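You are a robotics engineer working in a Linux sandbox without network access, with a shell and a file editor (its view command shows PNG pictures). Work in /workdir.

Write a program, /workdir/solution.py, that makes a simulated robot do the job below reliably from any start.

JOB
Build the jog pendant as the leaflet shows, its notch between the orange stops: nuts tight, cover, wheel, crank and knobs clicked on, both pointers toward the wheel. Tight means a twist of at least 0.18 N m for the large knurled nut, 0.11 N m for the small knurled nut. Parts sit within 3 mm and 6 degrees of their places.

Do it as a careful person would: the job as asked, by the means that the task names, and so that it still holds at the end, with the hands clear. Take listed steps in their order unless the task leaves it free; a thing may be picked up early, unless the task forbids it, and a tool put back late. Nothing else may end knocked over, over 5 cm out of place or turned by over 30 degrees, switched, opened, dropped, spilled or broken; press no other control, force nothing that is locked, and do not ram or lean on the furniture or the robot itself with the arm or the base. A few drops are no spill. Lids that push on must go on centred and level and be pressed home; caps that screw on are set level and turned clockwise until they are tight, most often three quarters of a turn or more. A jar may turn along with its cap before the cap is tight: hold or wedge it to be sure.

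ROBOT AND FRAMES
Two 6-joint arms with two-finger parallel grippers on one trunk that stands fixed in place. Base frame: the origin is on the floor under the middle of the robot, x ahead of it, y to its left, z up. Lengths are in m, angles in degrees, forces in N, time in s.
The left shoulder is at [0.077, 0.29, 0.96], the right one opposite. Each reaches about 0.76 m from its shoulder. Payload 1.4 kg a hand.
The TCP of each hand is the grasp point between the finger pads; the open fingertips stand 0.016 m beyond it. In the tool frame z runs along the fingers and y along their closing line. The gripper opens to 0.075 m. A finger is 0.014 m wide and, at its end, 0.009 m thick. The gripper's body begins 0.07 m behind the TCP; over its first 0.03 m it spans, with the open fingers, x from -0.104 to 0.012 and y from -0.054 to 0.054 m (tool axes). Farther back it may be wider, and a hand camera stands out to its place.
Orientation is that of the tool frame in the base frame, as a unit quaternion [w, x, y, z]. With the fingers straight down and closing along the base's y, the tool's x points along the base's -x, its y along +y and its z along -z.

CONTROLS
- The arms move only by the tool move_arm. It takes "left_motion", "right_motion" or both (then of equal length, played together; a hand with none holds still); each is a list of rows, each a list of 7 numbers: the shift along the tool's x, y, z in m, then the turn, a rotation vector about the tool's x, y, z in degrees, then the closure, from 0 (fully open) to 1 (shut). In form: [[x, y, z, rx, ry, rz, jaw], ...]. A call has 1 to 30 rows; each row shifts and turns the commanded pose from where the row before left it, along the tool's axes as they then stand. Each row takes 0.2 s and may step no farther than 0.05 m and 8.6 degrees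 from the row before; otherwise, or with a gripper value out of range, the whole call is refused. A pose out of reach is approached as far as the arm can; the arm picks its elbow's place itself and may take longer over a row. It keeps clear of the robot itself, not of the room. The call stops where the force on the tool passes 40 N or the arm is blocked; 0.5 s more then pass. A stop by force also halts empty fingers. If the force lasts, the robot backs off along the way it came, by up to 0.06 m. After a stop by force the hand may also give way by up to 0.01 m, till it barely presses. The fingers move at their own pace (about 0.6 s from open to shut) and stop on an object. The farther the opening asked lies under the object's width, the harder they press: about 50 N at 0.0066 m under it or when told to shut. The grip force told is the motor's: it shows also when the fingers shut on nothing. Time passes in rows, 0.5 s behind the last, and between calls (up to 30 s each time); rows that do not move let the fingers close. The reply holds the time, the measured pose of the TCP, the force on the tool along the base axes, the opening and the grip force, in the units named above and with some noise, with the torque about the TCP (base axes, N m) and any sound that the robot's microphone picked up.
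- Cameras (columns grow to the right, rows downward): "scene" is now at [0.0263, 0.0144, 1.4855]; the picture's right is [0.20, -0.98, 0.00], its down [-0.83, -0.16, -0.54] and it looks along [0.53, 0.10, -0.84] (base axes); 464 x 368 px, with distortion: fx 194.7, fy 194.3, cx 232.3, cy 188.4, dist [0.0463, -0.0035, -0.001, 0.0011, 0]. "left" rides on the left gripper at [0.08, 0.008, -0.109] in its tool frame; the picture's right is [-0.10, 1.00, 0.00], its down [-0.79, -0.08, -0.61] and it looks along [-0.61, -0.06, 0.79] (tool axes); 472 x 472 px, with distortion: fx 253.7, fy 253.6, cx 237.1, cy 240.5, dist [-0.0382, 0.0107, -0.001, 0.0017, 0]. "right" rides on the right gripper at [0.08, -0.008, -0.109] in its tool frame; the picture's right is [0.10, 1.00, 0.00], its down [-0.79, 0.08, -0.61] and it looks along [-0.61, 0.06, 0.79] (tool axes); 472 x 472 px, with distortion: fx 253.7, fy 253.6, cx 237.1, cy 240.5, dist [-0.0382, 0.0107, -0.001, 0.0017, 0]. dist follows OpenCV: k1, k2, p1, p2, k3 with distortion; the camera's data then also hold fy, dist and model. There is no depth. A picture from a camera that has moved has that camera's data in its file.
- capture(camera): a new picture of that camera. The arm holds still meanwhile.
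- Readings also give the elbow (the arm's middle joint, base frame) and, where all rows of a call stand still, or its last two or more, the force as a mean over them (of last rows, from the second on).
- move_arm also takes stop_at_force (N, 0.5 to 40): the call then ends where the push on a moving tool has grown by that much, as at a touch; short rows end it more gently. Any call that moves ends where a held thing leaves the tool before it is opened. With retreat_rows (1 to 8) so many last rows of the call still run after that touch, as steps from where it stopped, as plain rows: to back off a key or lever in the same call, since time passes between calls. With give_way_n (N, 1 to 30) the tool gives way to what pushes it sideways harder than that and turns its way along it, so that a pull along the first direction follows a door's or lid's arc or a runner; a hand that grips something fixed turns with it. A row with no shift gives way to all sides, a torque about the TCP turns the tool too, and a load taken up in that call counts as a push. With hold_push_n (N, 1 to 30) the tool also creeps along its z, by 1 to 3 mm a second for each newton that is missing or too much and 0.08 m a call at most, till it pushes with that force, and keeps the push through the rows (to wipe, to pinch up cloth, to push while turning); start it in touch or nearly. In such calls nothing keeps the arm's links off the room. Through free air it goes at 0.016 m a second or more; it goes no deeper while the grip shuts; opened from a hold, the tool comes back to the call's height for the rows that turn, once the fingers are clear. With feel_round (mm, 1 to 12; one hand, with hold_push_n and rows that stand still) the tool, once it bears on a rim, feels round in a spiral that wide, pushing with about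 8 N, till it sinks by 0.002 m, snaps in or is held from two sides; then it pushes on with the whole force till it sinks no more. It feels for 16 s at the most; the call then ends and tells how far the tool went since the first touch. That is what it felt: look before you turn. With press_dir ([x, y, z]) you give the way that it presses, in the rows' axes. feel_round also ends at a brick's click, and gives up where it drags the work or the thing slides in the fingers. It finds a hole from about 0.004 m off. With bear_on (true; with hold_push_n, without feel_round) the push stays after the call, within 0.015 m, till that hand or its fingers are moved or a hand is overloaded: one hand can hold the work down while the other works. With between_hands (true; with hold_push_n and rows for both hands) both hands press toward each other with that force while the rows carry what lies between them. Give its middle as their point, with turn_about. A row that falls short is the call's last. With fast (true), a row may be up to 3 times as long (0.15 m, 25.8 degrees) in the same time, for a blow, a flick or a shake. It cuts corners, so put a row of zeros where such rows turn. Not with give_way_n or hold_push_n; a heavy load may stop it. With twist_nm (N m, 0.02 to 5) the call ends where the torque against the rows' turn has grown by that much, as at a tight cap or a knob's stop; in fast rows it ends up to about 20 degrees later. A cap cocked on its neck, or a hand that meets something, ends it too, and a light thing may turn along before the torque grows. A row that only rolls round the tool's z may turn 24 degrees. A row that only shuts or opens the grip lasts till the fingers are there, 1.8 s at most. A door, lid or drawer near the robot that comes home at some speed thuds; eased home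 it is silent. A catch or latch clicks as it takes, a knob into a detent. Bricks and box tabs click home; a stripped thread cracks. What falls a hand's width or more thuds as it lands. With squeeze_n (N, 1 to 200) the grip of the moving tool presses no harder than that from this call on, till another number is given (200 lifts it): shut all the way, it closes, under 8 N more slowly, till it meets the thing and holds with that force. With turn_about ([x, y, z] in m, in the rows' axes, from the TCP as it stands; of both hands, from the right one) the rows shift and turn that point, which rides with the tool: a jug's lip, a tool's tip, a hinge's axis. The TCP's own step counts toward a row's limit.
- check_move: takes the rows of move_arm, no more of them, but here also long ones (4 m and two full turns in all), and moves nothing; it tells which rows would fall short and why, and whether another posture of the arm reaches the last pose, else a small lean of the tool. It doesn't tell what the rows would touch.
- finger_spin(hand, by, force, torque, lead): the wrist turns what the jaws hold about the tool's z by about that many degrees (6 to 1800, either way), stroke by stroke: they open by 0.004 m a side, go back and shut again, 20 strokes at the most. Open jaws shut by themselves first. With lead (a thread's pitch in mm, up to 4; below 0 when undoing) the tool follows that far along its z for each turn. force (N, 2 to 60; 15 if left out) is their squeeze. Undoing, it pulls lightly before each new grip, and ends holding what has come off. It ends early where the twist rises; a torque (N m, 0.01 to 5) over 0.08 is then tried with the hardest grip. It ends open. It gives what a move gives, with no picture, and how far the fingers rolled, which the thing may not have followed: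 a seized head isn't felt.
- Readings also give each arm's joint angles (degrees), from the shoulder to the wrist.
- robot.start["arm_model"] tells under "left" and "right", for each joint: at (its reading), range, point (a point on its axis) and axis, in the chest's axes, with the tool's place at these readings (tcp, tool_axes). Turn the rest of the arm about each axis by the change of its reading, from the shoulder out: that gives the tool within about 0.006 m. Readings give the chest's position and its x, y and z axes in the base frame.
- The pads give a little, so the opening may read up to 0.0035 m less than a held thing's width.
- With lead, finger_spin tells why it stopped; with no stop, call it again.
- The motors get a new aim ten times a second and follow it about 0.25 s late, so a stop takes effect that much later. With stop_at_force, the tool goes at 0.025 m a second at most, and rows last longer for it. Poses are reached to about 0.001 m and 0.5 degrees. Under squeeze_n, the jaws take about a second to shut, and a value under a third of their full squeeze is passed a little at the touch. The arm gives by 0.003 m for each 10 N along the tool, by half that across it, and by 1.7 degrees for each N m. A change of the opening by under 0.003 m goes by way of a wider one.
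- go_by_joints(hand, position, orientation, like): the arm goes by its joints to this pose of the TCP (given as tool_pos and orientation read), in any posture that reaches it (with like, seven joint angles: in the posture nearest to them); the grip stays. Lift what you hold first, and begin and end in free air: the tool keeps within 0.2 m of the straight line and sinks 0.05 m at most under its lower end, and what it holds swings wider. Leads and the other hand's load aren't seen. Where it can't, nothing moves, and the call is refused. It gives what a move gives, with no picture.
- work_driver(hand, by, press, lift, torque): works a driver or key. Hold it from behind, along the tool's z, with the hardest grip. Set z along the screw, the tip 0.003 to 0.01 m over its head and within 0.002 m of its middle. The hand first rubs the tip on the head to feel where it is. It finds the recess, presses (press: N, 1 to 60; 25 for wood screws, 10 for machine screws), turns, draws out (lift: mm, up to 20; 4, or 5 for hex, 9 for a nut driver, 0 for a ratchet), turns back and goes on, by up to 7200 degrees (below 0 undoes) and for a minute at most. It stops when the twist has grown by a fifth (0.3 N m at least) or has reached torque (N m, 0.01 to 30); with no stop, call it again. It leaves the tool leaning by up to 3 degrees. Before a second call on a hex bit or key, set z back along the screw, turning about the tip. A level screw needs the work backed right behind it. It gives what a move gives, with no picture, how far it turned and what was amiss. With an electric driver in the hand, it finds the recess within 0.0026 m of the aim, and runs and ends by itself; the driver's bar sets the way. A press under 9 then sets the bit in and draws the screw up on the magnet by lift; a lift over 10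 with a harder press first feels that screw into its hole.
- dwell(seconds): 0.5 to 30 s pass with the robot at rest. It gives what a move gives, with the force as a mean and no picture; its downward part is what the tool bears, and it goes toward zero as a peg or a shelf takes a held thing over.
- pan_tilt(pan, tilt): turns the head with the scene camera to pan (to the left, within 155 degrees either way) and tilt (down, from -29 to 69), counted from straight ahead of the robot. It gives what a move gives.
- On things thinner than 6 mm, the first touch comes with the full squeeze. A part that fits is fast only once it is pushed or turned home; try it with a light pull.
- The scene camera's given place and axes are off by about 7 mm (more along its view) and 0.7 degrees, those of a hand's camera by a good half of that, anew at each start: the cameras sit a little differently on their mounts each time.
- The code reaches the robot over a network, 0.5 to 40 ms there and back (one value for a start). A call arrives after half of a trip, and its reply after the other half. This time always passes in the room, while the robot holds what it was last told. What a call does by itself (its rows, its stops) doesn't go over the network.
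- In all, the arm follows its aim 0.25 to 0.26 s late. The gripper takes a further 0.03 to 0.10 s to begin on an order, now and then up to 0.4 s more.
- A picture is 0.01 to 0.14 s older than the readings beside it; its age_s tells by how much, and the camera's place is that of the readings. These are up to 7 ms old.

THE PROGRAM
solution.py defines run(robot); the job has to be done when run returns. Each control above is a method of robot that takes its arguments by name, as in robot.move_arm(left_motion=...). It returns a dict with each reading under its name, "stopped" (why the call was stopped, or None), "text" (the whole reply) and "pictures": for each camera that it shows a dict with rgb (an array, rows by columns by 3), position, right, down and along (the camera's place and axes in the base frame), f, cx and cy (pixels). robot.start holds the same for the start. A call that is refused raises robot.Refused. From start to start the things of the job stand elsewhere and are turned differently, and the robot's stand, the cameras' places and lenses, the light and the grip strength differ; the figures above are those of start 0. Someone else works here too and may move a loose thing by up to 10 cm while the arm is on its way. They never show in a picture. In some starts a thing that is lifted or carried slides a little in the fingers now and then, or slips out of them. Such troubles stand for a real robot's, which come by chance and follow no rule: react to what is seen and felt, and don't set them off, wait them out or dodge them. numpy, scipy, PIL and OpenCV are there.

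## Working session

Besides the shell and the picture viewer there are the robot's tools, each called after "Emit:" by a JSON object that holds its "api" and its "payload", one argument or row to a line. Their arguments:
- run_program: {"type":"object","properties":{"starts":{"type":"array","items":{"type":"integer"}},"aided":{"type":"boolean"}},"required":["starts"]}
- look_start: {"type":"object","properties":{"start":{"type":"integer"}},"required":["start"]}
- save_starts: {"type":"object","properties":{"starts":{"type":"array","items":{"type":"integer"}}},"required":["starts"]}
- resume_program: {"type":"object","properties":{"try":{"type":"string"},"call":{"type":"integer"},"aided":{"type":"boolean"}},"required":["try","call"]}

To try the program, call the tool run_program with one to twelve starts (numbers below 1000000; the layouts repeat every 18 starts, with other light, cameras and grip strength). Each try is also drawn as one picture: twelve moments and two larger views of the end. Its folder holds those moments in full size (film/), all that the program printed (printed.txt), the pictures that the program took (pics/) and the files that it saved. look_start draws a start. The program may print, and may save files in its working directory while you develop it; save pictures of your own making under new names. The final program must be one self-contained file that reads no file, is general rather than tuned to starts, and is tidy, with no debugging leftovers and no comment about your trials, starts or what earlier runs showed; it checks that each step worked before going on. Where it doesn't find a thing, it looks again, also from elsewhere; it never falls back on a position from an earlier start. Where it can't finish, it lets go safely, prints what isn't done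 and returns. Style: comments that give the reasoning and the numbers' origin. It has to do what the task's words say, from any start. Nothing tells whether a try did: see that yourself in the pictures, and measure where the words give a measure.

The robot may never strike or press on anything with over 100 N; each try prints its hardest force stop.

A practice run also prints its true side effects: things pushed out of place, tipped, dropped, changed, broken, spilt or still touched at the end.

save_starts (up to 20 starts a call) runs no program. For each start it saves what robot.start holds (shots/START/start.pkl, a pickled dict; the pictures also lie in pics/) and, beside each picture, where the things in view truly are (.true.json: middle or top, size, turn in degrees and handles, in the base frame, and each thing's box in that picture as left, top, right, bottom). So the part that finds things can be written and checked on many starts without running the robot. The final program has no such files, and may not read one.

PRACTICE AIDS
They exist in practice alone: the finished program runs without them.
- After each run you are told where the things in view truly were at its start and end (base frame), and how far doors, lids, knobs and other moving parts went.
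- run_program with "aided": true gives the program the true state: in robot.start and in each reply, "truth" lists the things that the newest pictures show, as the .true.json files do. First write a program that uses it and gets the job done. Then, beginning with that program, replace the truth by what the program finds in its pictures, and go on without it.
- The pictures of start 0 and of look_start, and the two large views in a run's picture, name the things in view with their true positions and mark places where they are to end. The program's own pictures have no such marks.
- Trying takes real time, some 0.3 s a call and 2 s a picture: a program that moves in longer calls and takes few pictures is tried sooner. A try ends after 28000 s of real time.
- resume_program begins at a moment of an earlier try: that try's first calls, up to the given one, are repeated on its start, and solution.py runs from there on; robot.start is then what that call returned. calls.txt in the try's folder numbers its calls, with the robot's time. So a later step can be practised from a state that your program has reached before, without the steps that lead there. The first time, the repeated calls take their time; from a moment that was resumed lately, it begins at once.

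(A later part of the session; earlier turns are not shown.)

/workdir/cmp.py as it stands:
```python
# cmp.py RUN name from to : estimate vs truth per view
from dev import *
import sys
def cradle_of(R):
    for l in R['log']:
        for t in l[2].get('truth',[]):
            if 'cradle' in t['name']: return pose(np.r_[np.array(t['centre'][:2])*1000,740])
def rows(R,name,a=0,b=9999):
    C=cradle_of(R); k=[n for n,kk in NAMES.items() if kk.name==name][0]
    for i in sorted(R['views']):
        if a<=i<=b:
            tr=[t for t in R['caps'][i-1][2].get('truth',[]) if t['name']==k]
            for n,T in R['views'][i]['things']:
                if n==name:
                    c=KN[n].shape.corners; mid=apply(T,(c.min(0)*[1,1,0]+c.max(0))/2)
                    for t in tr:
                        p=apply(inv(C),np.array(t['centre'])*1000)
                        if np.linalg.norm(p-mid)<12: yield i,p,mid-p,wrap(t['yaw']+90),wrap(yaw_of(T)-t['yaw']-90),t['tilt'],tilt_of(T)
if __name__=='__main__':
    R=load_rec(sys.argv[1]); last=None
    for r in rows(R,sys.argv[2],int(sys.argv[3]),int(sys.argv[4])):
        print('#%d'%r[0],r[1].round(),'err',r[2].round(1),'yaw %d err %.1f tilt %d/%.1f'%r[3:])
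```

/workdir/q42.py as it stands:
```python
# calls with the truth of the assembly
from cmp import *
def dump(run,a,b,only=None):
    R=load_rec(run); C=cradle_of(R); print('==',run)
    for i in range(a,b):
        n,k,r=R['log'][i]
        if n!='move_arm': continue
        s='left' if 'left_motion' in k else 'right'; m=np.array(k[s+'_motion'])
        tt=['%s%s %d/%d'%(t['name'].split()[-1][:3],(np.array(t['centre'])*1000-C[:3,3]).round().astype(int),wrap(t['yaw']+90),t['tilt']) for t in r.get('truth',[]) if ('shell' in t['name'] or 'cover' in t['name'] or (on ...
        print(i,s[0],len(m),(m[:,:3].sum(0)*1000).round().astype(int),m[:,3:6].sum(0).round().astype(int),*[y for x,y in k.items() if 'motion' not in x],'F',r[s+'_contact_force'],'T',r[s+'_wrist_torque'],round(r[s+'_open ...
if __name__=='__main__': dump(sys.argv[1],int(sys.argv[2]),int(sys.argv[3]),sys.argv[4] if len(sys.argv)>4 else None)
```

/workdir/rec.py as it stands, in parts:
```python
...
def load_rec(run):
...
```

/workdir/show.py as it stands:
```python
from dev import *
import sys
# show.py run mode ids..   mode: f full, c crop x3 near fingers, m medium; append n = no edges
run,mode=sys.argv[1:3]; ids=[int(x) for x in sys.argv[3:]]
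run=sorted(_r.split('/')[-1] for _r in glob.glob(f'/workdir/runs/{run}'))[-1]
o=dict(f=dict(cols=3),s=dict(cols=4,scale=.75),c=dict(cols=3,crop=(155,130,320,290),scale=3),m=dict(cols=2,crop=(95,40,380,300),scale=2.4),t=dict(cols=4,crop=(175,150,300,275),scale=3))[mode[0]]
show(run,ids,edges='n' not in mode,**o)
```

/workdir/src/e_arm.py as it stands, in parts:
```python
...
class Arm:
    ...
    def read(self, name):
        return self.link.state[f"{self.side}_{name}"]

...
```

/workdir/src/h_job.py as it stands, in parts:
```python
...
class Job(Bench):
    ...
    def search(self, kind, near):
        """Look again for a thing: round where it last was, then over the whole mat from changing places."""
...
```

```bash
cd /workdir; cat > q43.py <<'E'
from q42 import *
for run in sys.argv[1:]:
    R=load_rec(run)
    pops=[i for i,(n,k,r) in enumerate(R['log']) if 'pop' in str(r.get('heard'))]
    for i in pops[:1]: dump(run,i-7,i+1)
E
python3 q43.py 033_start0 033_start10 033_start2 033_start9 034_start1 034_start11 034_start3 | cut -c1-230
```

```text
== 033_start0
749 l 5 [-3 -1  0] [0 0 0] F [2.3, -1.5, -0.5] T [0.0, 0.0, 0.03] 36.6 she[ 0  0 23] 0/0 cov[ 0  0 39] 1/0  
751 l 5 [ 0 -2  0] [0 0 0] F [1.7, -1.3, -0.5] T [0.05, 0.05, 0.02] 36.6 she[ 0  0 23] 0/0 cov[ 0  0 39] 1/0  
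753 l 5 [ 0 -2  0] [0 0 0] F [2.1, -1.3, -0.9] T [-0.05, 0.01, 0.02] 36.6 she[ 0  0 23] 0/0 cov[ 0  0 39] 1/0  
754 l 1 [0 0 0] [0 0 0] 27 F [4.5, -3.6, -0.2] T [0.06, 0.11, -0.04] 22.5 she[ 0  0 23] 0/0 cov[ 0  0 39] 1/0  
755 l 30 [ 1  4 -1] [16  0 58] 0.17 F [0.3, -0.3, 0.0] T [-0.01, -0.02, 0.03] 21.8 she[ 0  0 23] 0/0 cov[ 0  0 40] 1/1 pop stopped in row 9 (le
== 033_start10
833 l 6 [-2 -3  2] [-12  -1 -44] True F [-1.7, 1.0, 0.5] T [-0.07, -0.02, -0.04] 36.8 she[ 0  0 23] 0/0 cov[ 0  0 39] 0/0  
835 l 3 [-1  0  1] [0 0 0] F [-0.1, -0.3, 0.3] T [0.02, -0.01, 0.04] 36.8 she[ 0  0 23] 0/0 cov[ 0  0 39] 0/0  
837 l 3 [-2  2  0] [0 0 0] F [0.9, -0.9, 2.0] T [0.03, 0.05, 0.01] 36.8 she[ 0  0 23] 0/0 cov[ 0  0 39] 0/0  
839 l 1 [0 0 0] [0 0 0] 27 F [-0.3, -1.4, 1.9] T [-0.03, -0.07, 0.06] 22.1 she[ 0  0 23] 0/0 cov[ 0  0 39] 0/0  
840 l 30 [4 4 0] [16  2 58] 0.17 F [-0.3, -0.7, -0.6] T [0.0, -0.02, -0.04] 21.6 she[ 0  0 23] 0/0 cov[ 0  0 39] -1/0 pop stopped in row 13 (l
== 033_start2
820 l 6 [ 1 -1 -3] [ -5   1 -17] True F [0.3, 0.9, 0.1] T [-0.05, 0.0, 0.01] 36.6 she[ 0  0 23] 0/0 cov[ 0  0 39] 0/0  
822 l 5 [-2 -1  1] [0 0 0] F [1.7, -0.1, -1.1] T [-0.04, -0.03, -0.04] 36.6 she[ 0  0 23] 0/0 cov[ 0  0 39] 0/0  
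824 l 4 [-2  0  0] [0 0 0] F [2.4, 0.0, -1.6] T [-0.01, 0.02, 0.0] 36.6 she[ 0  0 23] 0/0 cov[ 0  0 39] 0/0  
826 l 1 [0 0 0] [0 0 0] 27 F [0.1, -0.6, -1.1] T [0.03, -0.01, 0.03] 22.8 she[ 0  0 23] 0/0 cov[ 0  0 39] 0/0  
827 l 30 [0 4 0] [15  1 58] 0.17 F [-1.7, 0.5, 0.6] T [0.02, -0.06, 0.0] 21.6 she[ 0  0 23] 0/0 cov[ 0  0 39] 1/0 pop stopped in row 16 (l
== 033_start9
755 l 10 [-4 -2  1] [0 0 0] F [1.9, -0.8, 0.6] T [-0.03, 0.02, -0.01] 36.6 she[ 0  0 23] 0/0 cov[ 0  0 39] 0/0  
757 l 4 [0 2 0] [0 0 0] F [0.0, 1.5, -0.2] T [-0.05, -0.05, -0.02] 36.7 she[ 0  0 23] 0/0 cov[ 0  0 39] 0/0  
759 l 3 [-1  0  0] [0 0 0] F [-3.4, 2.5, 0.7] T [-0.04, -0.05, 0.05] 36.7 she[ 0  0 23] 0/0 cov[ 0  0 39] 0/0  
760 l 1 [0 0 0] [0 0 0] 27 F [-6.3, 2.5, 1.9] T [-0.13, -0.15, 0.09] 22.1 she[ 0  0 23] 0/0 cov[ 0  0 39] 0/0  
761 l 30 [ 2  4 -1] [16  1 58] 0.17 F [1.0, -1.0, 0.2] T [0.05, 0.02, -0.03] 21.5 she[ 0  0 23] 0/0 cov[ 0  0 39] 0/0 pop stopped in row 24 (l
== 034_start1
844 l 3 [0 0 0] [1 0 3] F [-1.2, 1.5, 8.0] T [0.07, 0.07, 0.07] 21.7 she[ 0 -1 23] 0/0 cov[ 0 -1 39] 0/0  
845 l 3 [0 0 0] [1 0 3] F [0.0, -0.9, 8.1] T [0.08, 0.02, 0.07] 21.8 she[ 0 -1 23] 0/0 cov[ 0 -1 39] 0/0  
846 l 3 [0 0 0] [1 0 3] F [-4.5, 2.5, 8.3] T [-0.01, 0.05, 0.17] 21.7 she[ 0 -1 23] 0/0 cov[ 0 -1 39] 0/0  
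847 l 3 [0 0 0] [1 0 3] F [-2.5, 1.6, 7.9] T [0.1, 0.06, 0.27] 21.7 she[ 0 -1 23] 0/0 cov[ 0 -1 39] 0/0  
848 l 3 [0 0 0] [1 0 2] F [-1.4, 1.2, 8.0] T [0.08, 0.0, 0.16] 21.8 she[ 0 -1 23] 0/0 cov[ 0 -1 39] 0/0  
849 l 3 [0 0 0] [1 0 3] F [0.2, -0.3, 9.0] T [0.05, 0.05, 0.28] 21.8 she[ 0 -1 23] 0/0 cov[ 0 -1 39] -1/0  
850 l 3 [0 0 0] [1 0 2] F [-1.3, 1.2, 8.1] T [0.07, 0.08, 0.28] 21.8 she[ 0  0 23] 0/0 cov[ 0  0 39] -1/0  
851 l 3 [0 0 0] [1 0 2] F [0.9, 0.0, 7.7] T [0.06, 0.08, 0.3] 22.0 she[ 0  0 23] 0/0 cov[ 1 -2 38] -2/0 pop 
== 034_start11
854 l 2 [-1  0  0] [0 0 0] F [-1.4, 1.0, 0.1] T [-0.03, 0.01, 0.05] 36.9 she[ 0  0 23] 0/0 cov[ 0  0 39] -1/0  
856 l 3 [ 1 -1 -1] [0 0 0] F [-0.8, 0.4, -1.0] T [-0.06, 0.05, -0.05] 36.9 she[ 0  0 23] 0/0 cov[ 0  0 39] -1/0  
857 l 1 [0 0 0] [0 0 0] 30 F [-0.8, 1.0, 0.2] T [-0.01, -0.03, -0.01] 21.7 she[ 0  0 23] 0/0 cov[ 0  0 39] -1/0  
858 l 8 [ 5  1 19] [0 0 0] F [-3.7, 1.2, 14.8] T [0.1, 0.01, 0.06] 21.7 she[ 0  0 23] 0/0 cov[ 0  0 39] -1/0  
859 l 3 [0 0 0] [1 0 3] F [-5.3, 0.7, 15.4] T [0.12, 0.04, 0.16] 21.7 she[ 0  0 23] 0/0 cov[ 0  0 39] -1/0  
860 l 3 [0 0 0] [1 0 3] F [-3.3, -1.2, 13.5] T [0.22, 0.2, 0.26] 21.7 she[ 0  0 23] 0/0 cov[ 1 -1 38] -2/0 pop 
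== 034_start3
778 l 3 [0 0 0] [1 0 3] F [-3.7, 0.8, 11.0] T [0.03, 0.16, -0.01] 21.7 she[ 0  0 23] 0/0 cov[ 0  0 39] 0/0  
779 l 3 [0 0 0] [1 0 3] F [-2.9, 0.8, 10.9] T [0.05, 0.16, 0.04] 21.9 she[ 0  0 23] 0/0 cov[ 0  0 39] 0/0  
780 l 3 [0 0 0] [1 0 3] F [-0.9, 0.0, 9.7] T [0.05, 0.16, 0.09] 21.6 she[ 0  0 23] 0/0 cov[ 0  0 39] 0/0  
781 l 3 [0 0 0] [1 0 3] F [-1.0, -0.8, 8.8] T [0.02, 0.04, 0.2] 21.6 she[ 0  0 23] 0/0 cov[ 0  0 39] 0/0  
782 l 3 [0 0 0] [1 0 3] F [-3.0, -0.1, 9.3] T [0.05, 0.13, 0.21] 21.6 she[ 0  0 23] 0/0 cov[ 0  0 39] 0/0  
783 l 3 [0 0 0] [1 0 3] F [-1.8, -1.0, 9.7] T [0.12, 0.16, 0.22] 21.6 she[ 0  0 23] 0/0 cov[ 0  0 39] 0/0  
784 l 3 [0 0 0] [1 0 3] F [-2.3, -0.1, 10.2] T [0.09, 0.11, 0.2] 21.6 she[ 0  0 23] 0/0 cov[ 0  0 39] 0/0  
785 l 3 [0 0 0] [1 0 3] F [-1.1, -0.9, 11.1] T [0.15, 0.13, 0.24] 21.5 she[ 0  0 23] 0/0 cov[ 1 -1 38] -1/0 pop 
```

```bash
cd /workdir; python3 show.py 034_start8 f 282 284 286 294 295 296; python3 q42.py 034_start8 800 830 nut | cut -c1-260
```

```text
== 034_start8
801 l 4 [ 1  0 10] [0 0 0] F [-3.2, 1.9, 1.3] T [-0.01, 0.0, 0.01] 31.2 she[ 0  0 23] 0/0 cov[ 0  0 39] 0/0 nut[-44   0  52] 172/0  
803 l 3 [1 0 3] [0 0 0] F [0.3, -0.7, 0.7] T [-0.01, 0.03, 0.0] 31.2 she[ 0  0 23] 0/0 cov[ 0  0 39] 0/0 nut[-44   0  52] 172/0  
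805 l 1 [0 0 0] [0 0 0] F [0.4, -1.0, 1.1] T [0.03, -0.06, -0.02] 21.9 she[ 0  0 23] 0/0 cov[ 0  0 39] 0/0 nut[-44   0  52] 172/0  
807 l 4 [ -1   0 -10] [0 0 0] F [-0.4, -0.1, -2.9] T [-0.08, 0.06, 0.04] 21.9 she[ 0  0 24] 0/1 cov[ 0 -1 39] 0/1 nut[-44   0  53] 172/1  
809 l 5 [ -3   0 -30] [0 0 0] F [-2.1, 1.1, -0.1] T [-0.02, 0.01, -0.02] 21.5 she[-11   2  29] -2/4 cov[-10   2  44] -2/4 nut[-45   0  88] 169/9  
810 l 8 [-3 -1 -1] [ -1   1 -31] F [2.4, -1.7, -0.4] T [0.05, -0.01, -0.07] 21.5 she[-11   2  29] -2/4 cov[-10   2  44] -2/4 nut[-44  -1  91] -161/10  
811 l 5 [ 1  1 15] [0 0 0] F [0.4, -0.6, 0.9] T [0.02, 0.01, -0.04] 21.5 she[-11   2  29] -2/4 cov[-10   2  44] -2/4 nut[-43  -2  80] -161/9  
813 l 8 [4 0 5] [ 0 -8  0] F [0.7, -1.3, 3.7] T [0.06, 0.09, -0.02] 21.5 she[-10   2  29] -2/4 cov[-10   2  44] -2/4 nut[-42   1  75] -160/2  
815 l 2 [ 2 -1  5] [0 0 0] F [3.3, -1.8, 6.6] T [0.15, 0.12, 0.02] 21.5 she[-10   2  29] -2/4 cov[-9  2 44] -2/4 nut[-42   1  75] -160/1  
817 l 3 [1 0 2] [0 0 0] F [1.8, 0.1, 6.8] T [0.1, 0.18, -0.03] 21.5 she[-10   2  29] -2/4 cov[-9  2 44] -2/4 nut[-42   1  75] -160/1  
819 l 3 [1 0 2] [0 0 0] F [0.4, -0.8, 8.7] T [0.12, 0.14, -0.03] 21.4 she[-10   2  29] -2/4 cov[-9  2 44] -2/4 nut[-42   0  75] -160/2  
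821 l 3 [1 0 2] [0 0 0] F [-0.3, -0.1, 9.7] T [0.17, 0.17, 0.0] 21.4 she[-10   2  29] -2/4 cov[-9  2 44] -2/4 nut[-42   0  75] -161/2  
823 l 12 [ 3  1 12] [0 0 0] F [-1.6, 2.5, 14.8] T [0.16, 0.19, 0.01] 21.4 she[-10   2  29] -2/4 cov[-9  1 44] -2/4 nut[-40  -1  73] -162/8  
824 l 4 [2 0 8] [0 0 0] F [-2.1, 1.5, 9.9] T [0.08, -0.1, 0.1] 21.4 she[-10   2  29] -2/4 cov[-9  1 44] -2/4 nut[-36  -4  60] -164/25  
826 l 4 [2 0 9] [0 0 0] F [-1.4, 1.3, 14.3] T [0.14, 0.05, 0.01] 21.4 she[-9  2 29] -2/4 cov[-9  1 44] -2/4 nut[-36  -4  60] -164/25  
828 l 8 [ -5  -1 -20] [0 0 0] F [0.2, 1.1, 2.9] T [0.02, -0.06, -0.04] 21.4 she[-9  1 29] -2/4 cov[-8  1 44] -2/4 nut[-35  -4  60] -164/25  
829 l 5 [4 2 4] [0 1 0] F [0.2, -0.5, 5.9] T [0.12, -0.01, 0.05] 21.4 she[-9  1 29] -2/4 cov[-8  1 44] -2/4 nut[-35  -4  60] -164/25  
```

View /workdir/v/a.png

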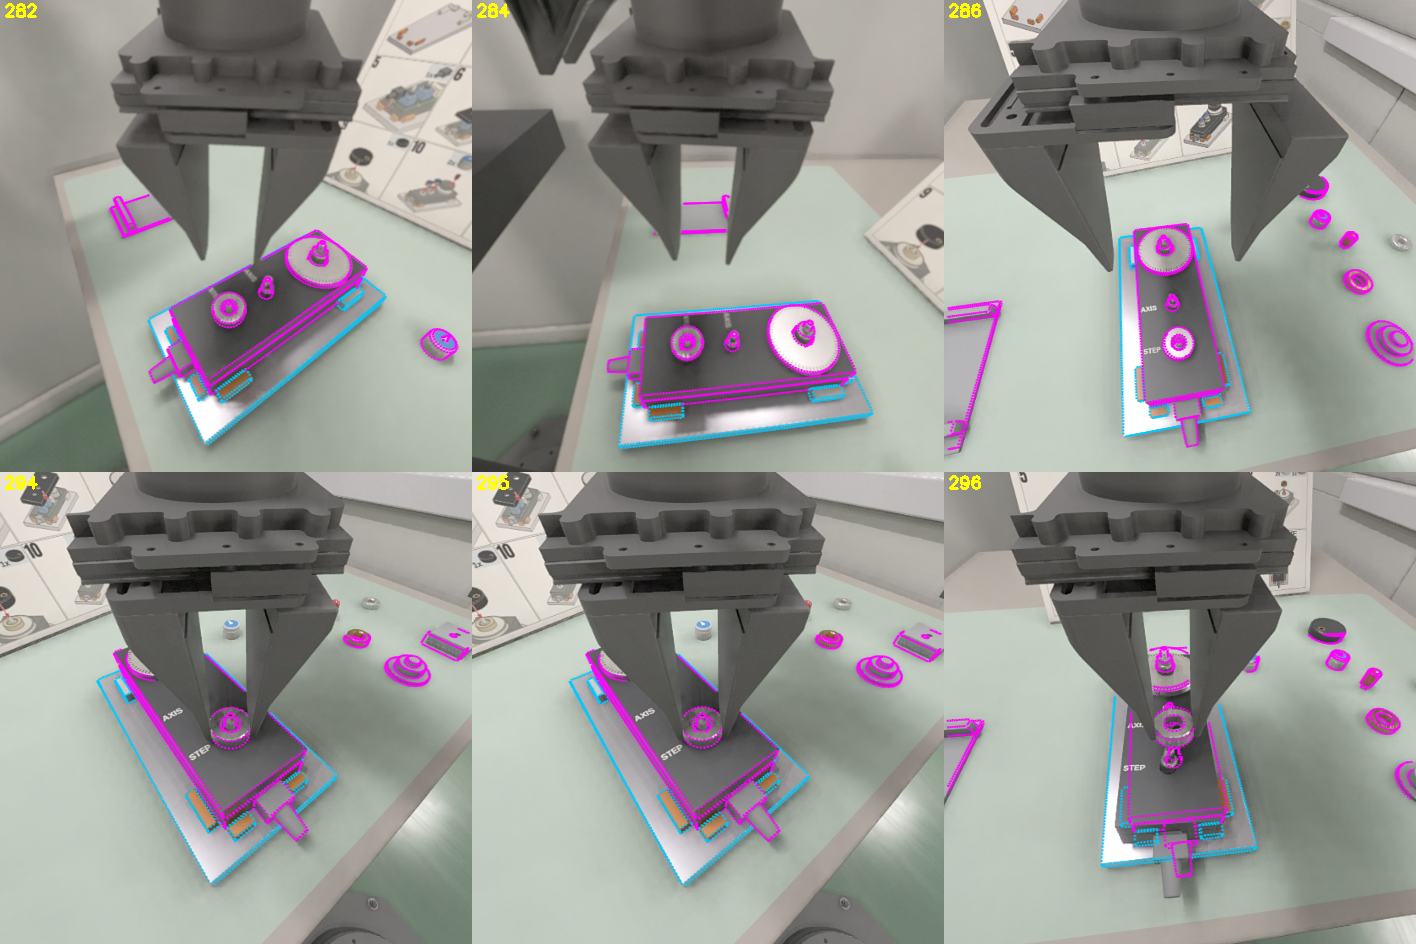

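```bash
cd /workdir; python3 - <<'E'
from cmp import *
R=load_rec('034_start8'); C=cradle_of(R)
for i in range(760,812):
    n,k,r=R['log'][i]
    for t in r.get('truth',[]):
        if 'nut' in t['name'] and t['centre'][2]>.77 and n=='capture': print(i,t['name'],(np.array(t['centre'])*1000-C[:3,3]).round(1),t['yaw'],t['tilt'])
E
grep -h "seated small nut\|seated large nut" runs/03[034]*/log.txt | awk '{print $4,$6,$7,$8,$9,$10,$11,$12}' | tr -d '[]' | sort -k2 -n | awk '{printf "%s %s | %s %s %s | %s %s\n",$1,$2,$3,$4,$5,$6,$7}' | awk '{t=sqrt($8*$8+$9*$9); if (t>5 || $2<0.46) print}'
```

```text
763 small knurled nut [-46.   1.  57.] 82.0 1
768 small knurled nut [-44.   0.  52.] 82.0 0
772 small knurled nut [-44.   0.  52.] 82.0 0
775 small knurled nut [-44.   0.  52.] 82.0 0
777 small knurled nut [-44.   0.  52.] 82.0 0
781 small knurled nut [-44.   0.  52.] 82.0 0
787 small knurled nut [-44.   0.  52.] 82.0 0
789 small knurled nut [-44.   0.  52.] 82.0 0
792 small knurled nut [-44.   0.  52.] 82.0 0
794 small knurled nut [-44.   0.  52.] 82.0 0
796 small knurled nut [-44.   0.  52.] 82.0 0
798 small knurled nut [-44.   0.  52.] 82.0 0
800 small knurled nut [-44.   0.  52.] 82.0 0
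802 small knurled nut [-44.   0.  52.] 82.0 0
804 small knurled nut [-44.   0.  52.] 82.0 0
806 small knurled nut [-44.   0.  52.] 82.0 0
808 small knurled nut [-44.   0.  53.] 82.0 1
small 0.28 | 0.7 -3.6 4.0 | -0.1 -0.2
small 0.30 | -3.0 -2.8 0.6 | -7.3 -1.0
small 0.37 | 3.3 -2.0 -0.3 | -2.4 -7.4
small 0.38 | -4.8 0.6 0.1 | -4.1 1.9
small 0.40 | -0.6 -3.1 3.0 | -3.1 0.8
small 0.44 | -0.1 0.0 1.8 | 5.6 -2.4
small 0.49 | 0.5 1.1 1.2 | 3.4 -4.8
small 0.53 | 0.2 -0.4 1.1 | -6.1 0.2
small 0.56 | 1.2 0.1 0.1 | -0.4 -7.5
small 0.57 | 0.4 -1.1 1.1 | -9.1 -3.3
small 0.57 | 1.2 0.4 0.3 | 4.0 -8.2
small 0.58 | 0.5 0.0 0.1 | 1.0 -5.2
small 0.58 | 1.2 0.4 0.7 | 2.1 -4.7
small 0.59 | 0.7 0.8 0.1 | -2.3 -4.9
small 0.60 | 0.4 -0.5 1.7 | 3.1 -4.0
small 0.62 | 0.0 1.3 2.0 | 12.1 -2.8
small 0.63 | 0.6 0.1 0.6 | -1.3 -5.7
small 0.64 | 0.2 -0.6 0.8 | -5.3 -0.9
small 0.72 | -2.8 -3.2 1.7 | -6.4 -5.5
```

```bash
cd /workdir; python3 - <<'E'
import glob,re,numpy as np
on=[];down=[]
for f in sorted(glob.glob('runs/0*/log.txt')):
    L=open(f).read().split('\n'); mode=None
    for l in L:
        if 'landed' in l and 'nut' in l: mode='on'
        if ' stroke ' in l: mode='down'
        if 'DONE' in l or 'TROUBLE' in l: mode=None
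        m=re.search(r'seated (small|large) nut (\S+) \[(.*?)\]',l)
        if m and mode: (on if mode=='on' else down).append((f[5:16],m[1],float(m[2]),*map(float,m[3].split())))
for name,a in (('on',on),('down',down)):
  for k in('small','large'):
    b=[x for x in a if x[1]==k]; z=np.sort([x[5] for x in b]); print(name,k,len(b),z)
    print('  odd',[(x[0],)+x[2:8] for x in b if x[2]<.46 or np.hypot(x[3],x[4])>1.6 or x[5]<-1.2 or x[5]>2])
E
sed -n 1,262p src/f_bench.py
```

```text
on small 50 [-2.9 -0.3 -0.1  0.   0.   0.   0.1  0.1  0.1  0.1  0.1  0.1  0.2  0.2
  0.2  0.3  0.3  0.3  0.3  0.3  0.4  0.4  0.4  0.5  0.5  0.5  0.5  0.6
  0.6  0.6  0.7  0.7  0.7  0.7  0.7  0.8  0.9  1.   1.   1.1  1.1  1.1
  1.2  1.7  1.7  1.8  2.   2.   3.   4. ]
  odd [('030_start23', 0.61, 0.5, -0.1, -2.9, 0.2, -3.9), ('034_start8/', 0.44, -0.1, 0.0, 1.8, 5.6, -2.4), ('034_start8/', 0.28, 0.7, -3.6, 4.0, -0.1, -0.2), ('034_start8/', 0.72, -2.8, -3.2, 1.7, -6.4, -5.5), ('034_start8/', 0.4, -0.6, -3.1, 3.0, -3.1, 0.8), ('034_start8/', 0.37, 3.3, -2.0, -0.3, -2.4, -7.4), ('034_start8/', 0.38, -4.8, 0.6, 0.1, -4.1, 1.9), ('034_start8/', 0.3, -3.0, -2.8, 0.6, -7.3, -1.0)]
on large 21 [-0.6 -0.5 -0.4 -0.4 -0.4 -0.3 -0.3 -0.3 -0.3 -0.2 -0.2 -0.2 -0.2 -0.2
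 -0.2 -0.1 -0.1  0.  -0.  -0.   0.1]
  odd []
down small 33 [-0.4 -0.1 -0.1 -0.1  0.   0.   0.   0.   0.   0.1  0.1  0.1  0.1  0.1
  0.1  0.1  0.1  0.1  0.2  0.2  0.2  0.2  0.3  0.3  0.3  0.3  0.4  0.4
  0.5  0.6  0.6  0.6  0.7]
  odd []
down large 11 [-0.9 -0.8 -0.6 -0.6 -0.6 -0.6 -0.5 -0.4 -0.4 -0.3 -0.3]
  odd []


# ---------------------------------------------------------------------------
# The bench: what lies where, and moving over it.
# ---------------------------------------------------------------------------

EXTENT = (-220, -500), (350, 500)       # the part of the bench, round the cradle, that the arms can reach


class Bench:
    def __init__(self, robot):
        self.link = Link(robot)
        self.arms = [Arm(self.link, side) for side in ("left", "right")]
        self.cradle = Thing(CRADLE, pose())
        self.cradle.fixed = True
        self.things = [self.cradle]
        self.room = None        # a map of the distance from what is known to be free of walls and the leaflet
        self.mat = None         # the points of a grid at which the mat showed
        self.edges = None       # its lowest and highest x and y
        self.last_goal = None   # the arm that moved last, and where to
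        self.shunned = []       # such pairs that led to trouble, each with a cost

    def bodies(self, *but):
        return [thing.body for thing in self.things if thing not in but]

    def loose(self, kind):
        return [thing for thing in self.things if thing.kind.part is kind and not thing.fixed]

    def missing(self):
        return [kind for kind in LOOSE_KINDS
                for _ in range(kind.count - sum(thing.kind.part is kind for thing in self.things))]

    # --- Looking

    def look(self, arm):
        """A picture, with its camera's pose tied to the cradle where enough of that shows."""
        arm.drift = pose()
        view, tool, covariance = arm.view(), arm.tool(), arm.uncertainty()
        if arm.held:
            arm.held.T = tool @ arm.hold
        fixed = [thing for thing in self.things if thing.fixed]
        bodies, doubt = self.bodies(*fixed), np.sqrt(np.trace(covariance[:3, :3]))
        if len(view.edges([thing.body for thing in fixed], bodies)[0]) > 50:
            fit = locate([view], CRADLE.shape, [pose()], np.linalg.inv(covariance), 2 * doubt + 2, bodies, mean=pose(),
                         search=10 if len(arm.sightings) < 6 else 5, riders=[thing.body for thing in fixed[1:]])
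            if fit.quality > 0.44:
                view.anchored = True
                if not arm.held and all(np.abs(q - arm.joints()).max() > 8 for q, _, _ in arm.sightings):
                    arm.learn(inv(tool) @ fit.T, fit.information)
                view.cam = inv(fit.T) @ view.cam
                arm.drift = inv(fit.T) @ tool @ inv(arm.tool())
            dbg("look", arm.side, fit=fit, off=gap(view.cam @ inv(arm.mount), tool), quiet=True)
        dbg("look ", view=view, quiet=True)
        if arm.held:
            arm.held.T = arm.tool() @ arm.hold
        return view

    def vantage(self, arm, target, distance, turn=0.0, above=18.0, slant=0.0):
        """A pose from which the camera sees the target that many degrees above the fingers, or None.

        The hand leans by slant. As far as reach and room demand it, it leans otherwise, turns less, or keeps off
        the side of the bench.
        """
        sight = rot(Y * above) @ unit(Z * TIP - arm.mount[:3, 3])
        options = itertools.product((0, 10, 20, 30, 40), (1, 0.5, 0), (0, 30, 60, 90))
        for lean, share, aside in sorted(options, key=lambda option: abs(option[0] - slant) / 12 - 2 * option[1] + option[2] / 25):
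            R = hand_pose(Z, arm.bearing(target) + share * turn, lean)[:3, :3]
            tool = pose(target - Y * aside * np.sign(target[1]) - R @ (distance * sight + arm.mount[:3, 3]), R)
            if self.overshoot(tool, arm.opening()) < 0 and self.misgivings(arm, tool) < 5 and \
                    self.clearance(self.hand(arm, tool)) > 15 and arm.solve(tool, bend=42) is not None:
                return tool
        return None

    def look_at(self, arm, target, distance, turns, **manner):
        views, last = [], None
        for turn in turns:
            tool = self.vantage(arm, target, distance, turn, **manner)
            if tool is not None and (last is None or np.linalg.norm(gap(tool, last)) > 10):
                self.travel(arm, tool)
                views.append(self.look(arm))
                last = tool
        return views

    def find_cradle(self):
        """Make the cradle the origin. The hands start a good 0.2 m over the bench, and the head looks at it."""
        head = told_camera(self.link.state["pictures"]["scene"])
        for arm in self.arms:
            start = arm.tool()
            aim = apply(head, Z * (start[2, 3] - 220 - head[2, 3]) / head[2, 2])
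            for x, y in ((-150, 0), (-60, 0), (-270, 0), (-200, 130), (-200, -130)):
                lookouts = [hand_pose((aim[0] + x - 2 * lean, aim[1] + y, start[2, 3]), 0, lean) for lean in (0, 15, 30)]
                for lookout in [T for T in lookouts if arm.solve(T) is not None][:1]:
                    self.clear_way(arm)
                    arm.move(lookout)
                    fit = find_cradle(arm.view())
                    dbg("cradle", fit.quality, fit.T[:3, 3], tilt_of(fit.T))
                    if fit.quality > 0.4:
                        seen = inv(arm.tool()) @ fit.T
                        for each in self.arms:
                            each.base = inv(pose(fit.T[:3, 3], yaw=yaw_of(fit.T)))
                        arm.learn(seen, fit.information)
                        return
        raise Trouble("the cradle was not found")

    def calibrate(self, arm):
        """Learn the arm's errors from views of the cradle, and return these."""
        views, outward = [], 1 if arm.side == "left" else -1
        for x, distance, turn in ((0, 330, 0), (-20, 270, 0), (20, 260, -45), (0, 250, 45), (-30, 230, 90), (50, 230, 0)):
            tool = self.vantage(arm, X * x, distance, outward * turn)
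            if tool is None:
                continue
            self.travel(arm, tool)
            if not views:
                arm.measure_mount()
            if not arm.sightings:
                fit = find_cradle(arm.view())
                if fit.quality < 0.4:
                    continue
                arm.learn(inv(arm.tool()) @ fit.T, fit.information)
            views.append(self.look(arm))
        if len(arm.sightings) < 3:
            arm.forget()
            raise Trouble(f"the {arm.side} hand's camera did not get a good sight of the cradle")
        return views

    def note_mat(self, views):
        """Where the mat shows, the bench is free of walls and the leaflet; so is the floor between it and the robot."""
        plan = Plan(views, *EXTENT)
        region, (x, y) = plan.mat_region(), np.moveaxis(plan.grid, -1, 0)
        self.mat = plan.grid[::6, ::6][region[::6, ::6]]
        self.edges = plan.grid[region].min(axis=0), plan.grid[region].max(axis=0)
        free = np.maximum.accumulate(region[::-1])[::-1]
        free |= (x < x[region].min()) & (y < self.arms[0].shoulder[1] + 90)
        self.room = cv2.distanceTransform(np.uint8(~free), cv2.DIST_L2, 5) * Plan.CELL

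    def outside(self, points):
        """How far the points lie outside the free room, seen from above."""
        cells = np.clip((points[..., :2] - EXTENT[0]) / Plan.CELL, 0, np.array(self.room.shape) - 1).astype(int)
        return self.room[cells[..., 0], cells[..., 1]]

    def survey(self, shift=(0, 0), turn=0.0, floors=(0,)):
        """Look over the whole mat, each arm over its own side, and take stock."""
        views = []
        for arm, side in zip(self.arms, (1, -1)):
            if len(arm.sightings) < 3:
                views += self.calibrate(arm)
                self.note_mat(views)
            for x, y in ((150, 60), (-30, 90), (-30, 210), (150, 190), (140, 310), (-30, 320)):
                views += self.look_at(arm, vec(x + shift[0], side * y + shift[1], 0), 260, [turn - side * 15])
                if y > 150:
                    self.note_mat(views)
        self.take_stock(views, *EXTENT, floors)

    def take_stock(self, views, low, high, floors=(0,)):
        """Forget the things that the views show to be gone, and add the missing ones that they show."""
        for thing in [thing for thing in self.things if not thing.fixed and not any(a.held is thing for a in self.arms)]:
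            bodies = self.bodies(thing)
            good = best_views(views, thing.kind, thing.T, bodies, 2, least=0.6)
            if good and not locate(good, thing.kind.shape, [thing.T], PROPPED, 6, bodies).plausible:
                dbg("gone", thing.kind.name, thing.middle)
                self.things.remove(thing)
        if self.missing() and views:
            plan = Plan(views, low, high)
            # Things may overhang the mat's edge, but those on the leaflet beyond it are only drawings.
            plan.region = (self.outside(plan.grid) < 25) & (plan.grid[..., 0] > self.edges[0][0] - 30)
            found = identify(plan, self.missing(), self.things, floors)
            self.things += found
            dbg("found", *[f"{t.kind.name[-5:]} {t.quality:.2f}" for t in found], "| missing", *[k.name for k in self.missing()])

    # --- Keeping clear

    def hand(self, arm, tool):
        """Points on the gripper and on what it holds, were the tool there."""
        points = hand_points(arm.opening())
        if arm.held:
            points = np.vstack([points, apply(arm.hold, arm.held.kind.skin)])
        return apply(tool, points)

    def clearance(self, points, *but):
        """How far the points stay from the things, up to 30 mm."""
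        least, low = 30.0, points[points[:, 2] < 130]
        for thing in self.things:
            if thing not in but and not any(arm.held is thing for arm in self.arms):
                local = (low - thing.T[:3, 3]) @ thing.T[:3, :3]
                local = local[((local > thing.kind.shape.low - least) & (local < thing.kind.shape.high + least)).all(axis=1)]
                if len(local):
                    least = min(least, thing.kind.shape.distance(local).min())
        return least

    def overshoot(self, tool, opening):
        """How far the hand and wrist would stand out of the room they are allowed."""
        if self.room is None:
            return -1.0
        points = apply(tool, np.vstack([BULK, finger_points(round(opening))]))
        # The leaflet leans back; but the tray of the machine to the right, which is 140 mm higher than
        # the bench, begins within 30 mm of the mat.
        allowed = np.minimum(15 + 0.25 * points[:, 2], 60)
        right = points[:, 1] < self.edges[0][1]
        allowed[right] = np.where(points[right, 2] < 165, 20, np.where(points[right, 0] < 50, 200, 20))
        # The wall is 65 mm left of the mat, and the wrist's motors stand out by 85 mm toward it.
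        wall = max(points[:, 1].max(), apply(tool, WRIST)[1] + 80) - (self.edges[1][1] + 45)
        return max((self.outside(points) - allowed).max(), wall)

    def misgivings(self, arm, tool):
        """The cost of working where, and as, this arm has met trouble before."""
        return sum(cost for other, T, cost in self.shunned if other is arm and
                   np.linalg.norm(gap(T, tool)[:2]) < 20 + cost and np.linalg.norm(gap(T, tool)[3:]) < 8 + cost / 2)

    def clear_way(self, arm):
        """Park the other arm, high up before its shoulder."""
        for other in self.arms:
            if other is not arm:
                self.park(other)

    def park(self, arm):
        other_side = 0 if arm.side == "left" else -40
        rest = arm.base @ hand_pose(arm.pivots[0] + arm.errors[6:] + (170, other_side, 30))
        if np.linalg.norm(arm.tool()[:3, 3] - rest[:3, 3]) > 40:
            if arm.sightings:
                self.travel(arm, rest, alone=False)
            else:
                arm.move(rest)

    def open_to(self, arm, opening):
        """Give the empty fingers this opening, after rising as far as they need to move freely."""
        swept = np.vstack([finger_points(round(span)) for span in np.linspace(arm.opening(), opening, 8)])
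        rise = next((up for up in range(0, 80, 10) if self.clearance(apply(shifted(arm.tool(), Z * up), swept)) > 6), 80)
        if rise:
            arm.move(arm.within_reach(shifted(arm.tool(), Z * rise))[0])
        arm.jaws(opening, squeeze_n=200)

    def raised(self, arm, tool, level, inward):
        """The pose lifted till hand and load are at that level and drawn off the bench's sides, with its joint angles."""
        sideways = np.clip(tool[1, 3], inward - 360, 360 - inward) - tool[1, 3] if inward else 0
        up, bend = max(0.0, level - self.hand(arm, tool)[:, 2].min()), min(44, arm.within_reach(tool)[1][2] - 1)
        return arm.within_reach(shifted(tool, vec(0, sideways, up)), bend=bend)

    def travel(self, arm, goal, alone=True):
        """Up, over and down to the goal, no higher than needed: what slips out then falls least."""
        if alone:
            self.clear_way(arm)
        start, options, self.last_goal = arm.tool(), [], (arm, goal)
        limit = max(0, *[self.overshoot(T, arm.opening()) for T in (start, goal)]) + 5
        for level, inward in itertools.product((20, 35, 50, 70, 90, 120, 175), (0, 110)):
            try:
                ends, q = zip(*[self.raised(arm, T, level, inward) for T in (start, goal)])
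                above = [self.raised(arm, T, level, 0)[0] for T in (start, goal)]
            except Trouble:
                continue
            way = [pose(ends[0][:3, 3] + t * (ends[1] - ends[0])[:3, 3], arm.model(q[0] + t * (q[1] - q[0]))[0][:3, :3])
                   for t in np.linspace(0, 1, int(np.linalg.norm(gap(*ends)) / 12) + 2)]
            way += [nudged(a, gap(b, a) * t) for a, b in zip(above, ends) for t in (0, 0.25, 0.5, 0.75) if inward]
            fault = max(max(12 - self.clearance(self.hand(arm, T)), self.overshoot(T, arm.opening()) - limit) for T in way)
            options.append((fault, [above[0], *ends, above[1], goal]))
            if fault < 0:
                break
        if not options:
            raise Trouble(f"the {arm.side} arm finds no way to {np.round(goal[:3, 3])}")
        stops = min(options, key=lambda option: option[0])[1]
        for last, T in zip([start] + stops, stops):
            if np.linalg.norm(gap(T, last)) > 1:
                arm.move(T, pace=28.0 if arm.held else 40.0)
```

```bash
cd /workdir; ls runs/034_start12; python3 - <<'E'
from cmp import *
R=load_rec('034_start12')
for n,k,r in R['log'][::-1]:
    T=[t for t in r.get('truth',[]) if 'nut' in t['name']]
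    if T: print(T); break
E
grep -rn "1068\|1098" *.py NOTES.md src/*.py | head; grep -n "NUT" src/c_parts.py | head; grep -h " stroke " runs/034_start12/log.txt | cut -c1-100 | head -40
```

```text
calls.txt
film
film.png
log.txt
pics
printed.txt
rec.pkl
solution.py
[{'name': 'large knurled nut', 'centre': [0.446, 0.079, 0.795], 'size': [0.027, 0.025, 0.008], 'yaw': -98.0, 'tilt': 0, 'foot_top_z': [0.791, 0.799]}, {'name': 'small knurled nut', 'centre': [0.356, 0.08, 0.789], 'size': [0.024, 0.022, 0.008], 'yaw': -108.0, 'tilt': 0, 'foot_top_z': [0.785, 0.793]}, {'name': 'small knurled nut', 'centre': [0.39, 0.08, 0.789], 'size': [0.024, 0.022, 0.008], 'yaw': -28.0, 'tilt': 0, 'foot_top_z': [0.785, 0.793]}]
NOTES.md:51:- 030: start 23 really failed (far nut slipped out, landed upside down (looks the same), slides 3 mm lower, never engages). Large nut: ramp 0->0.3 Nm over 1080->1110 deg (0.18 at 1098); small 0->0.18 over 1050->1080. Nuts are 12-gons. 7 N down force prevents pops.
254:SMALL_NUT = Kind("small nut", washer_shape(11.2, 5.55, 0.2, 7.65, "metal"), 0, rim_grips(22.3), count=2)
255:LARGE_NUT = Kind("large nut", washer_shape(12.9, 7.35, 0.9, 7.8, "brass"), 0, rim_grips(25.1))
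262:LOOSE_KINDS = [SHELL, BOARD, SWITCH, ENCODER, GLAND, COVER, RING, SMALL_NUT, LARGE_NUT, WHEEL, KNOB, CRANK,
264:BOARD.may_lean = RING.may_lean = LARGE_NUT.may_lean = True
281:for nut in (SMALL_NUT, LARGE_NUT):
 567  840s stroke 80.00 twist 0.06 [-4.2 3.9 1.5] 21.80 False d nut [-44 0 52] -95 0
 574  851s stroke 80.00 twist 0.04 [-0.9 -1.6 0.6] 21.70 False d nut [-44 0 52] -167 0
 581  864s stroke 80.00 twist 0.05 [-3.9 2.0 0.2] 21.90 False d nut [-44 0 52] 122 0
 586  873s stroke 80.00 twist -0.02 [3.4 -2.2 1.3] 22.00 False d nut [-44 0 51] 48 0
 593  886s stroke 80.00 twist 0.09 [2.5 -4.3 0.4] 22.00 False d nut [-44 0 51] -22 0
 598  896s stroke 80.00 twist 0.13 [3.9 -3.2 0.3] 22.30 False d nut [-44 0 51] -96 0
 603  904s stroke 80.00 twist 0.09 [0.7 -2.7 1.5] 21.90 False d nut [-44 0 51] -167 0
 608  914s stroke 80.00 twist 0.09 [1.2 -1.3 0.6] 21.90 False d nut [-44 0 51] 122 0
 613  924s stroke 80.00 twist 0.05 [0.5 -0.7 0.7] 22.10 False d nut [-44 0 50] 50 0
 618  935s stroke 80.00 twist 0.10 [1.7 -0.3 -0.2] 22.00 False d nut [-44 0 50] -22 0
 623  944s stroke 80.00 twist 0.09 [5.1 -4.8 0.2] 22.00 False d nut [-44 0 50] -95 0
 628  953s stroke 80.00 twist 0.10 [-2.1 2.1 2.1] 21.60 False d nut [-44 0 50] -167 0
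 633  965s stroke 80.00 twist 0.08 [2.4 -4.8 0.7] 22.10 False d nut [-44 0 50] 121 0
 638  977s stroke 60.00 twist 0.09 [1.5 -2.9 -1.0] 21.80 False d nut [-44 0 49] 61 0
 643  989s stroke 60.00 twist 0.09 [-0.7 1.2 0.0] 22.20 False d nut [-44 0 49] 2 0
 648 1004s stroke 32.45 twist -0.02 [1.3 -0.1 0.5] 21.60 True d nut [-44 0 49] -18 0
 759 1162s stroke 80.00 twist 0.10 [0.9 -1.7 0.7] 22.10 False d nut [-44 0 49] -18 0 d nut [-10 0 52
 766 1174s stroke 80.00 twist 0.08 [-3.4 0.5 3.1] 22.20 False d nut [-44 0 49] -18 0 d nut [-10 0 52
 775 1188s stroke 80.00 twist 0.05 [2.2 -3.4 -0.5] 22.20 False d nut [-44 0 49] -18 0 d nut [-10 0 5
 782 1200s stroke 80.00 twist 0.14 [2.6 -2.5 -0.9] 21.70 False d nut [-44 1 49] -18 0 d nut [-10 0 5
 791 1214s stroke 80.00 twist 0.11 [-2.9 0.8 2.1] 22.10 False d nut [-44 0 49] -18 0 d nut [-10 0 51
 796 1223s stroke 80.00 twist 0.14 [3.3 -2.3 0.2] 21.90 False d nut [-44 0 49] -18 0 d nut [-10 0 51
 803 1234s stroke 80.00 twist 0.12 [4.1 -4.7 0.1] 22.00 False d nut [-44 0 49] -18 0 d nut [-10 0 51
 810 1246s stroke 80.00 twist 0.11 [6.1 -4.4 -1.1] 22.00 False d nut [-44 0 49] -18 0 d nut [-10 0 5
 815 1254s stroke 80.00 twist 0.07 [-2.1 0.7 0.8] 21.90 False d nut [-44 0 49] -18 0 d nut [-10 0 50
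 820 1264s stroke 80.00 twist 0.06 [-1.0 0.1 0.6] 21.80 False d nut [-44 0 49] -18 0 d nut [-10 0 50
 825 1272s stroke 80.00 twist 0.12 [-1.7 1.6 0.4] 21.80 False d nut [-44 0 49] -18 0 d nut [-10 0 50
 830 1282s stroke 80.00 twist 0.01 [-2.9 0.6 -1.3] 21.80 False d nut [-44 0 49] -18 0 d nut [-10 0 5
 835 1292s stroke 80.00 twist 0.03 [2.5 -2.7 0.3] 22.10 False d nut [-44 0 49] -18 0 d nut [-10 0 50
 840 1305s stroke 60.00 twist 0.01 [2.3 -1.2 1.4] 21.70 False d nut [-44 0 49] -18 0 d nut [-10 0 49
 845 1321s stroke 60.00 twist 0.17 [-0.4 -0.3 0.1] 22.20 False d nut [-44 0 49] -18 0 d nut [-10 0 4
 850 1331s stroke 15.98 twist -0.03 [-0.7 1.1 -0.1] 21.50 True d nut [-44 0 49] -18 0 d nut [-10 0 4
 974 1512s stroke 80.00 twist 0.06 [1.8 -0.7 0.3] 24.90 False d nut [46 -1 58] -59 0 d nut [-44 0 49
 979 1522s stroke 80.00 twist 0.13 [-3.0 1.5 1.2] 24.80 False d nut [46 -1 58] -130 0 d nut [-44 0 4
 984 1532s stroke 80.00 twist 0.10 [3.8 -2.7 -0.4] 25.00 False d nut [46 -1 57] 158 0 d nut [-44 0 4
 989 1543s stroke 80.00 twist 0.07 [6.6 -4.2 0.2] 25.00 False d nut [46 -1 57] 85 0 d nut [-44 0 49]
 994 1551s stroke 80.00 twist 0.06 [6.6 -4.4 0.3] 25.00 False d nut [46 -1 57] 13 0 d nut [-44 0 49]
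 999 1559s stroke 80.00 twist 0.08 [-5.8 2.0 -0.6] 25.10 False d nut [46 -1 57] -59 0 d nut [-44 0 4
1004 1568s stroke 80.00 twist 0.11 [5.9 -4.9 0.3] 24.90 False d nut [46 -1 57] -130 0 d nut [-44 0 4
1009 1578s stroke 80.00 twist 0.09 [-5.3 2.4 1.9] 24.90 False d nut [46 -1 56] 157 0 d nut [-44 0 49
```

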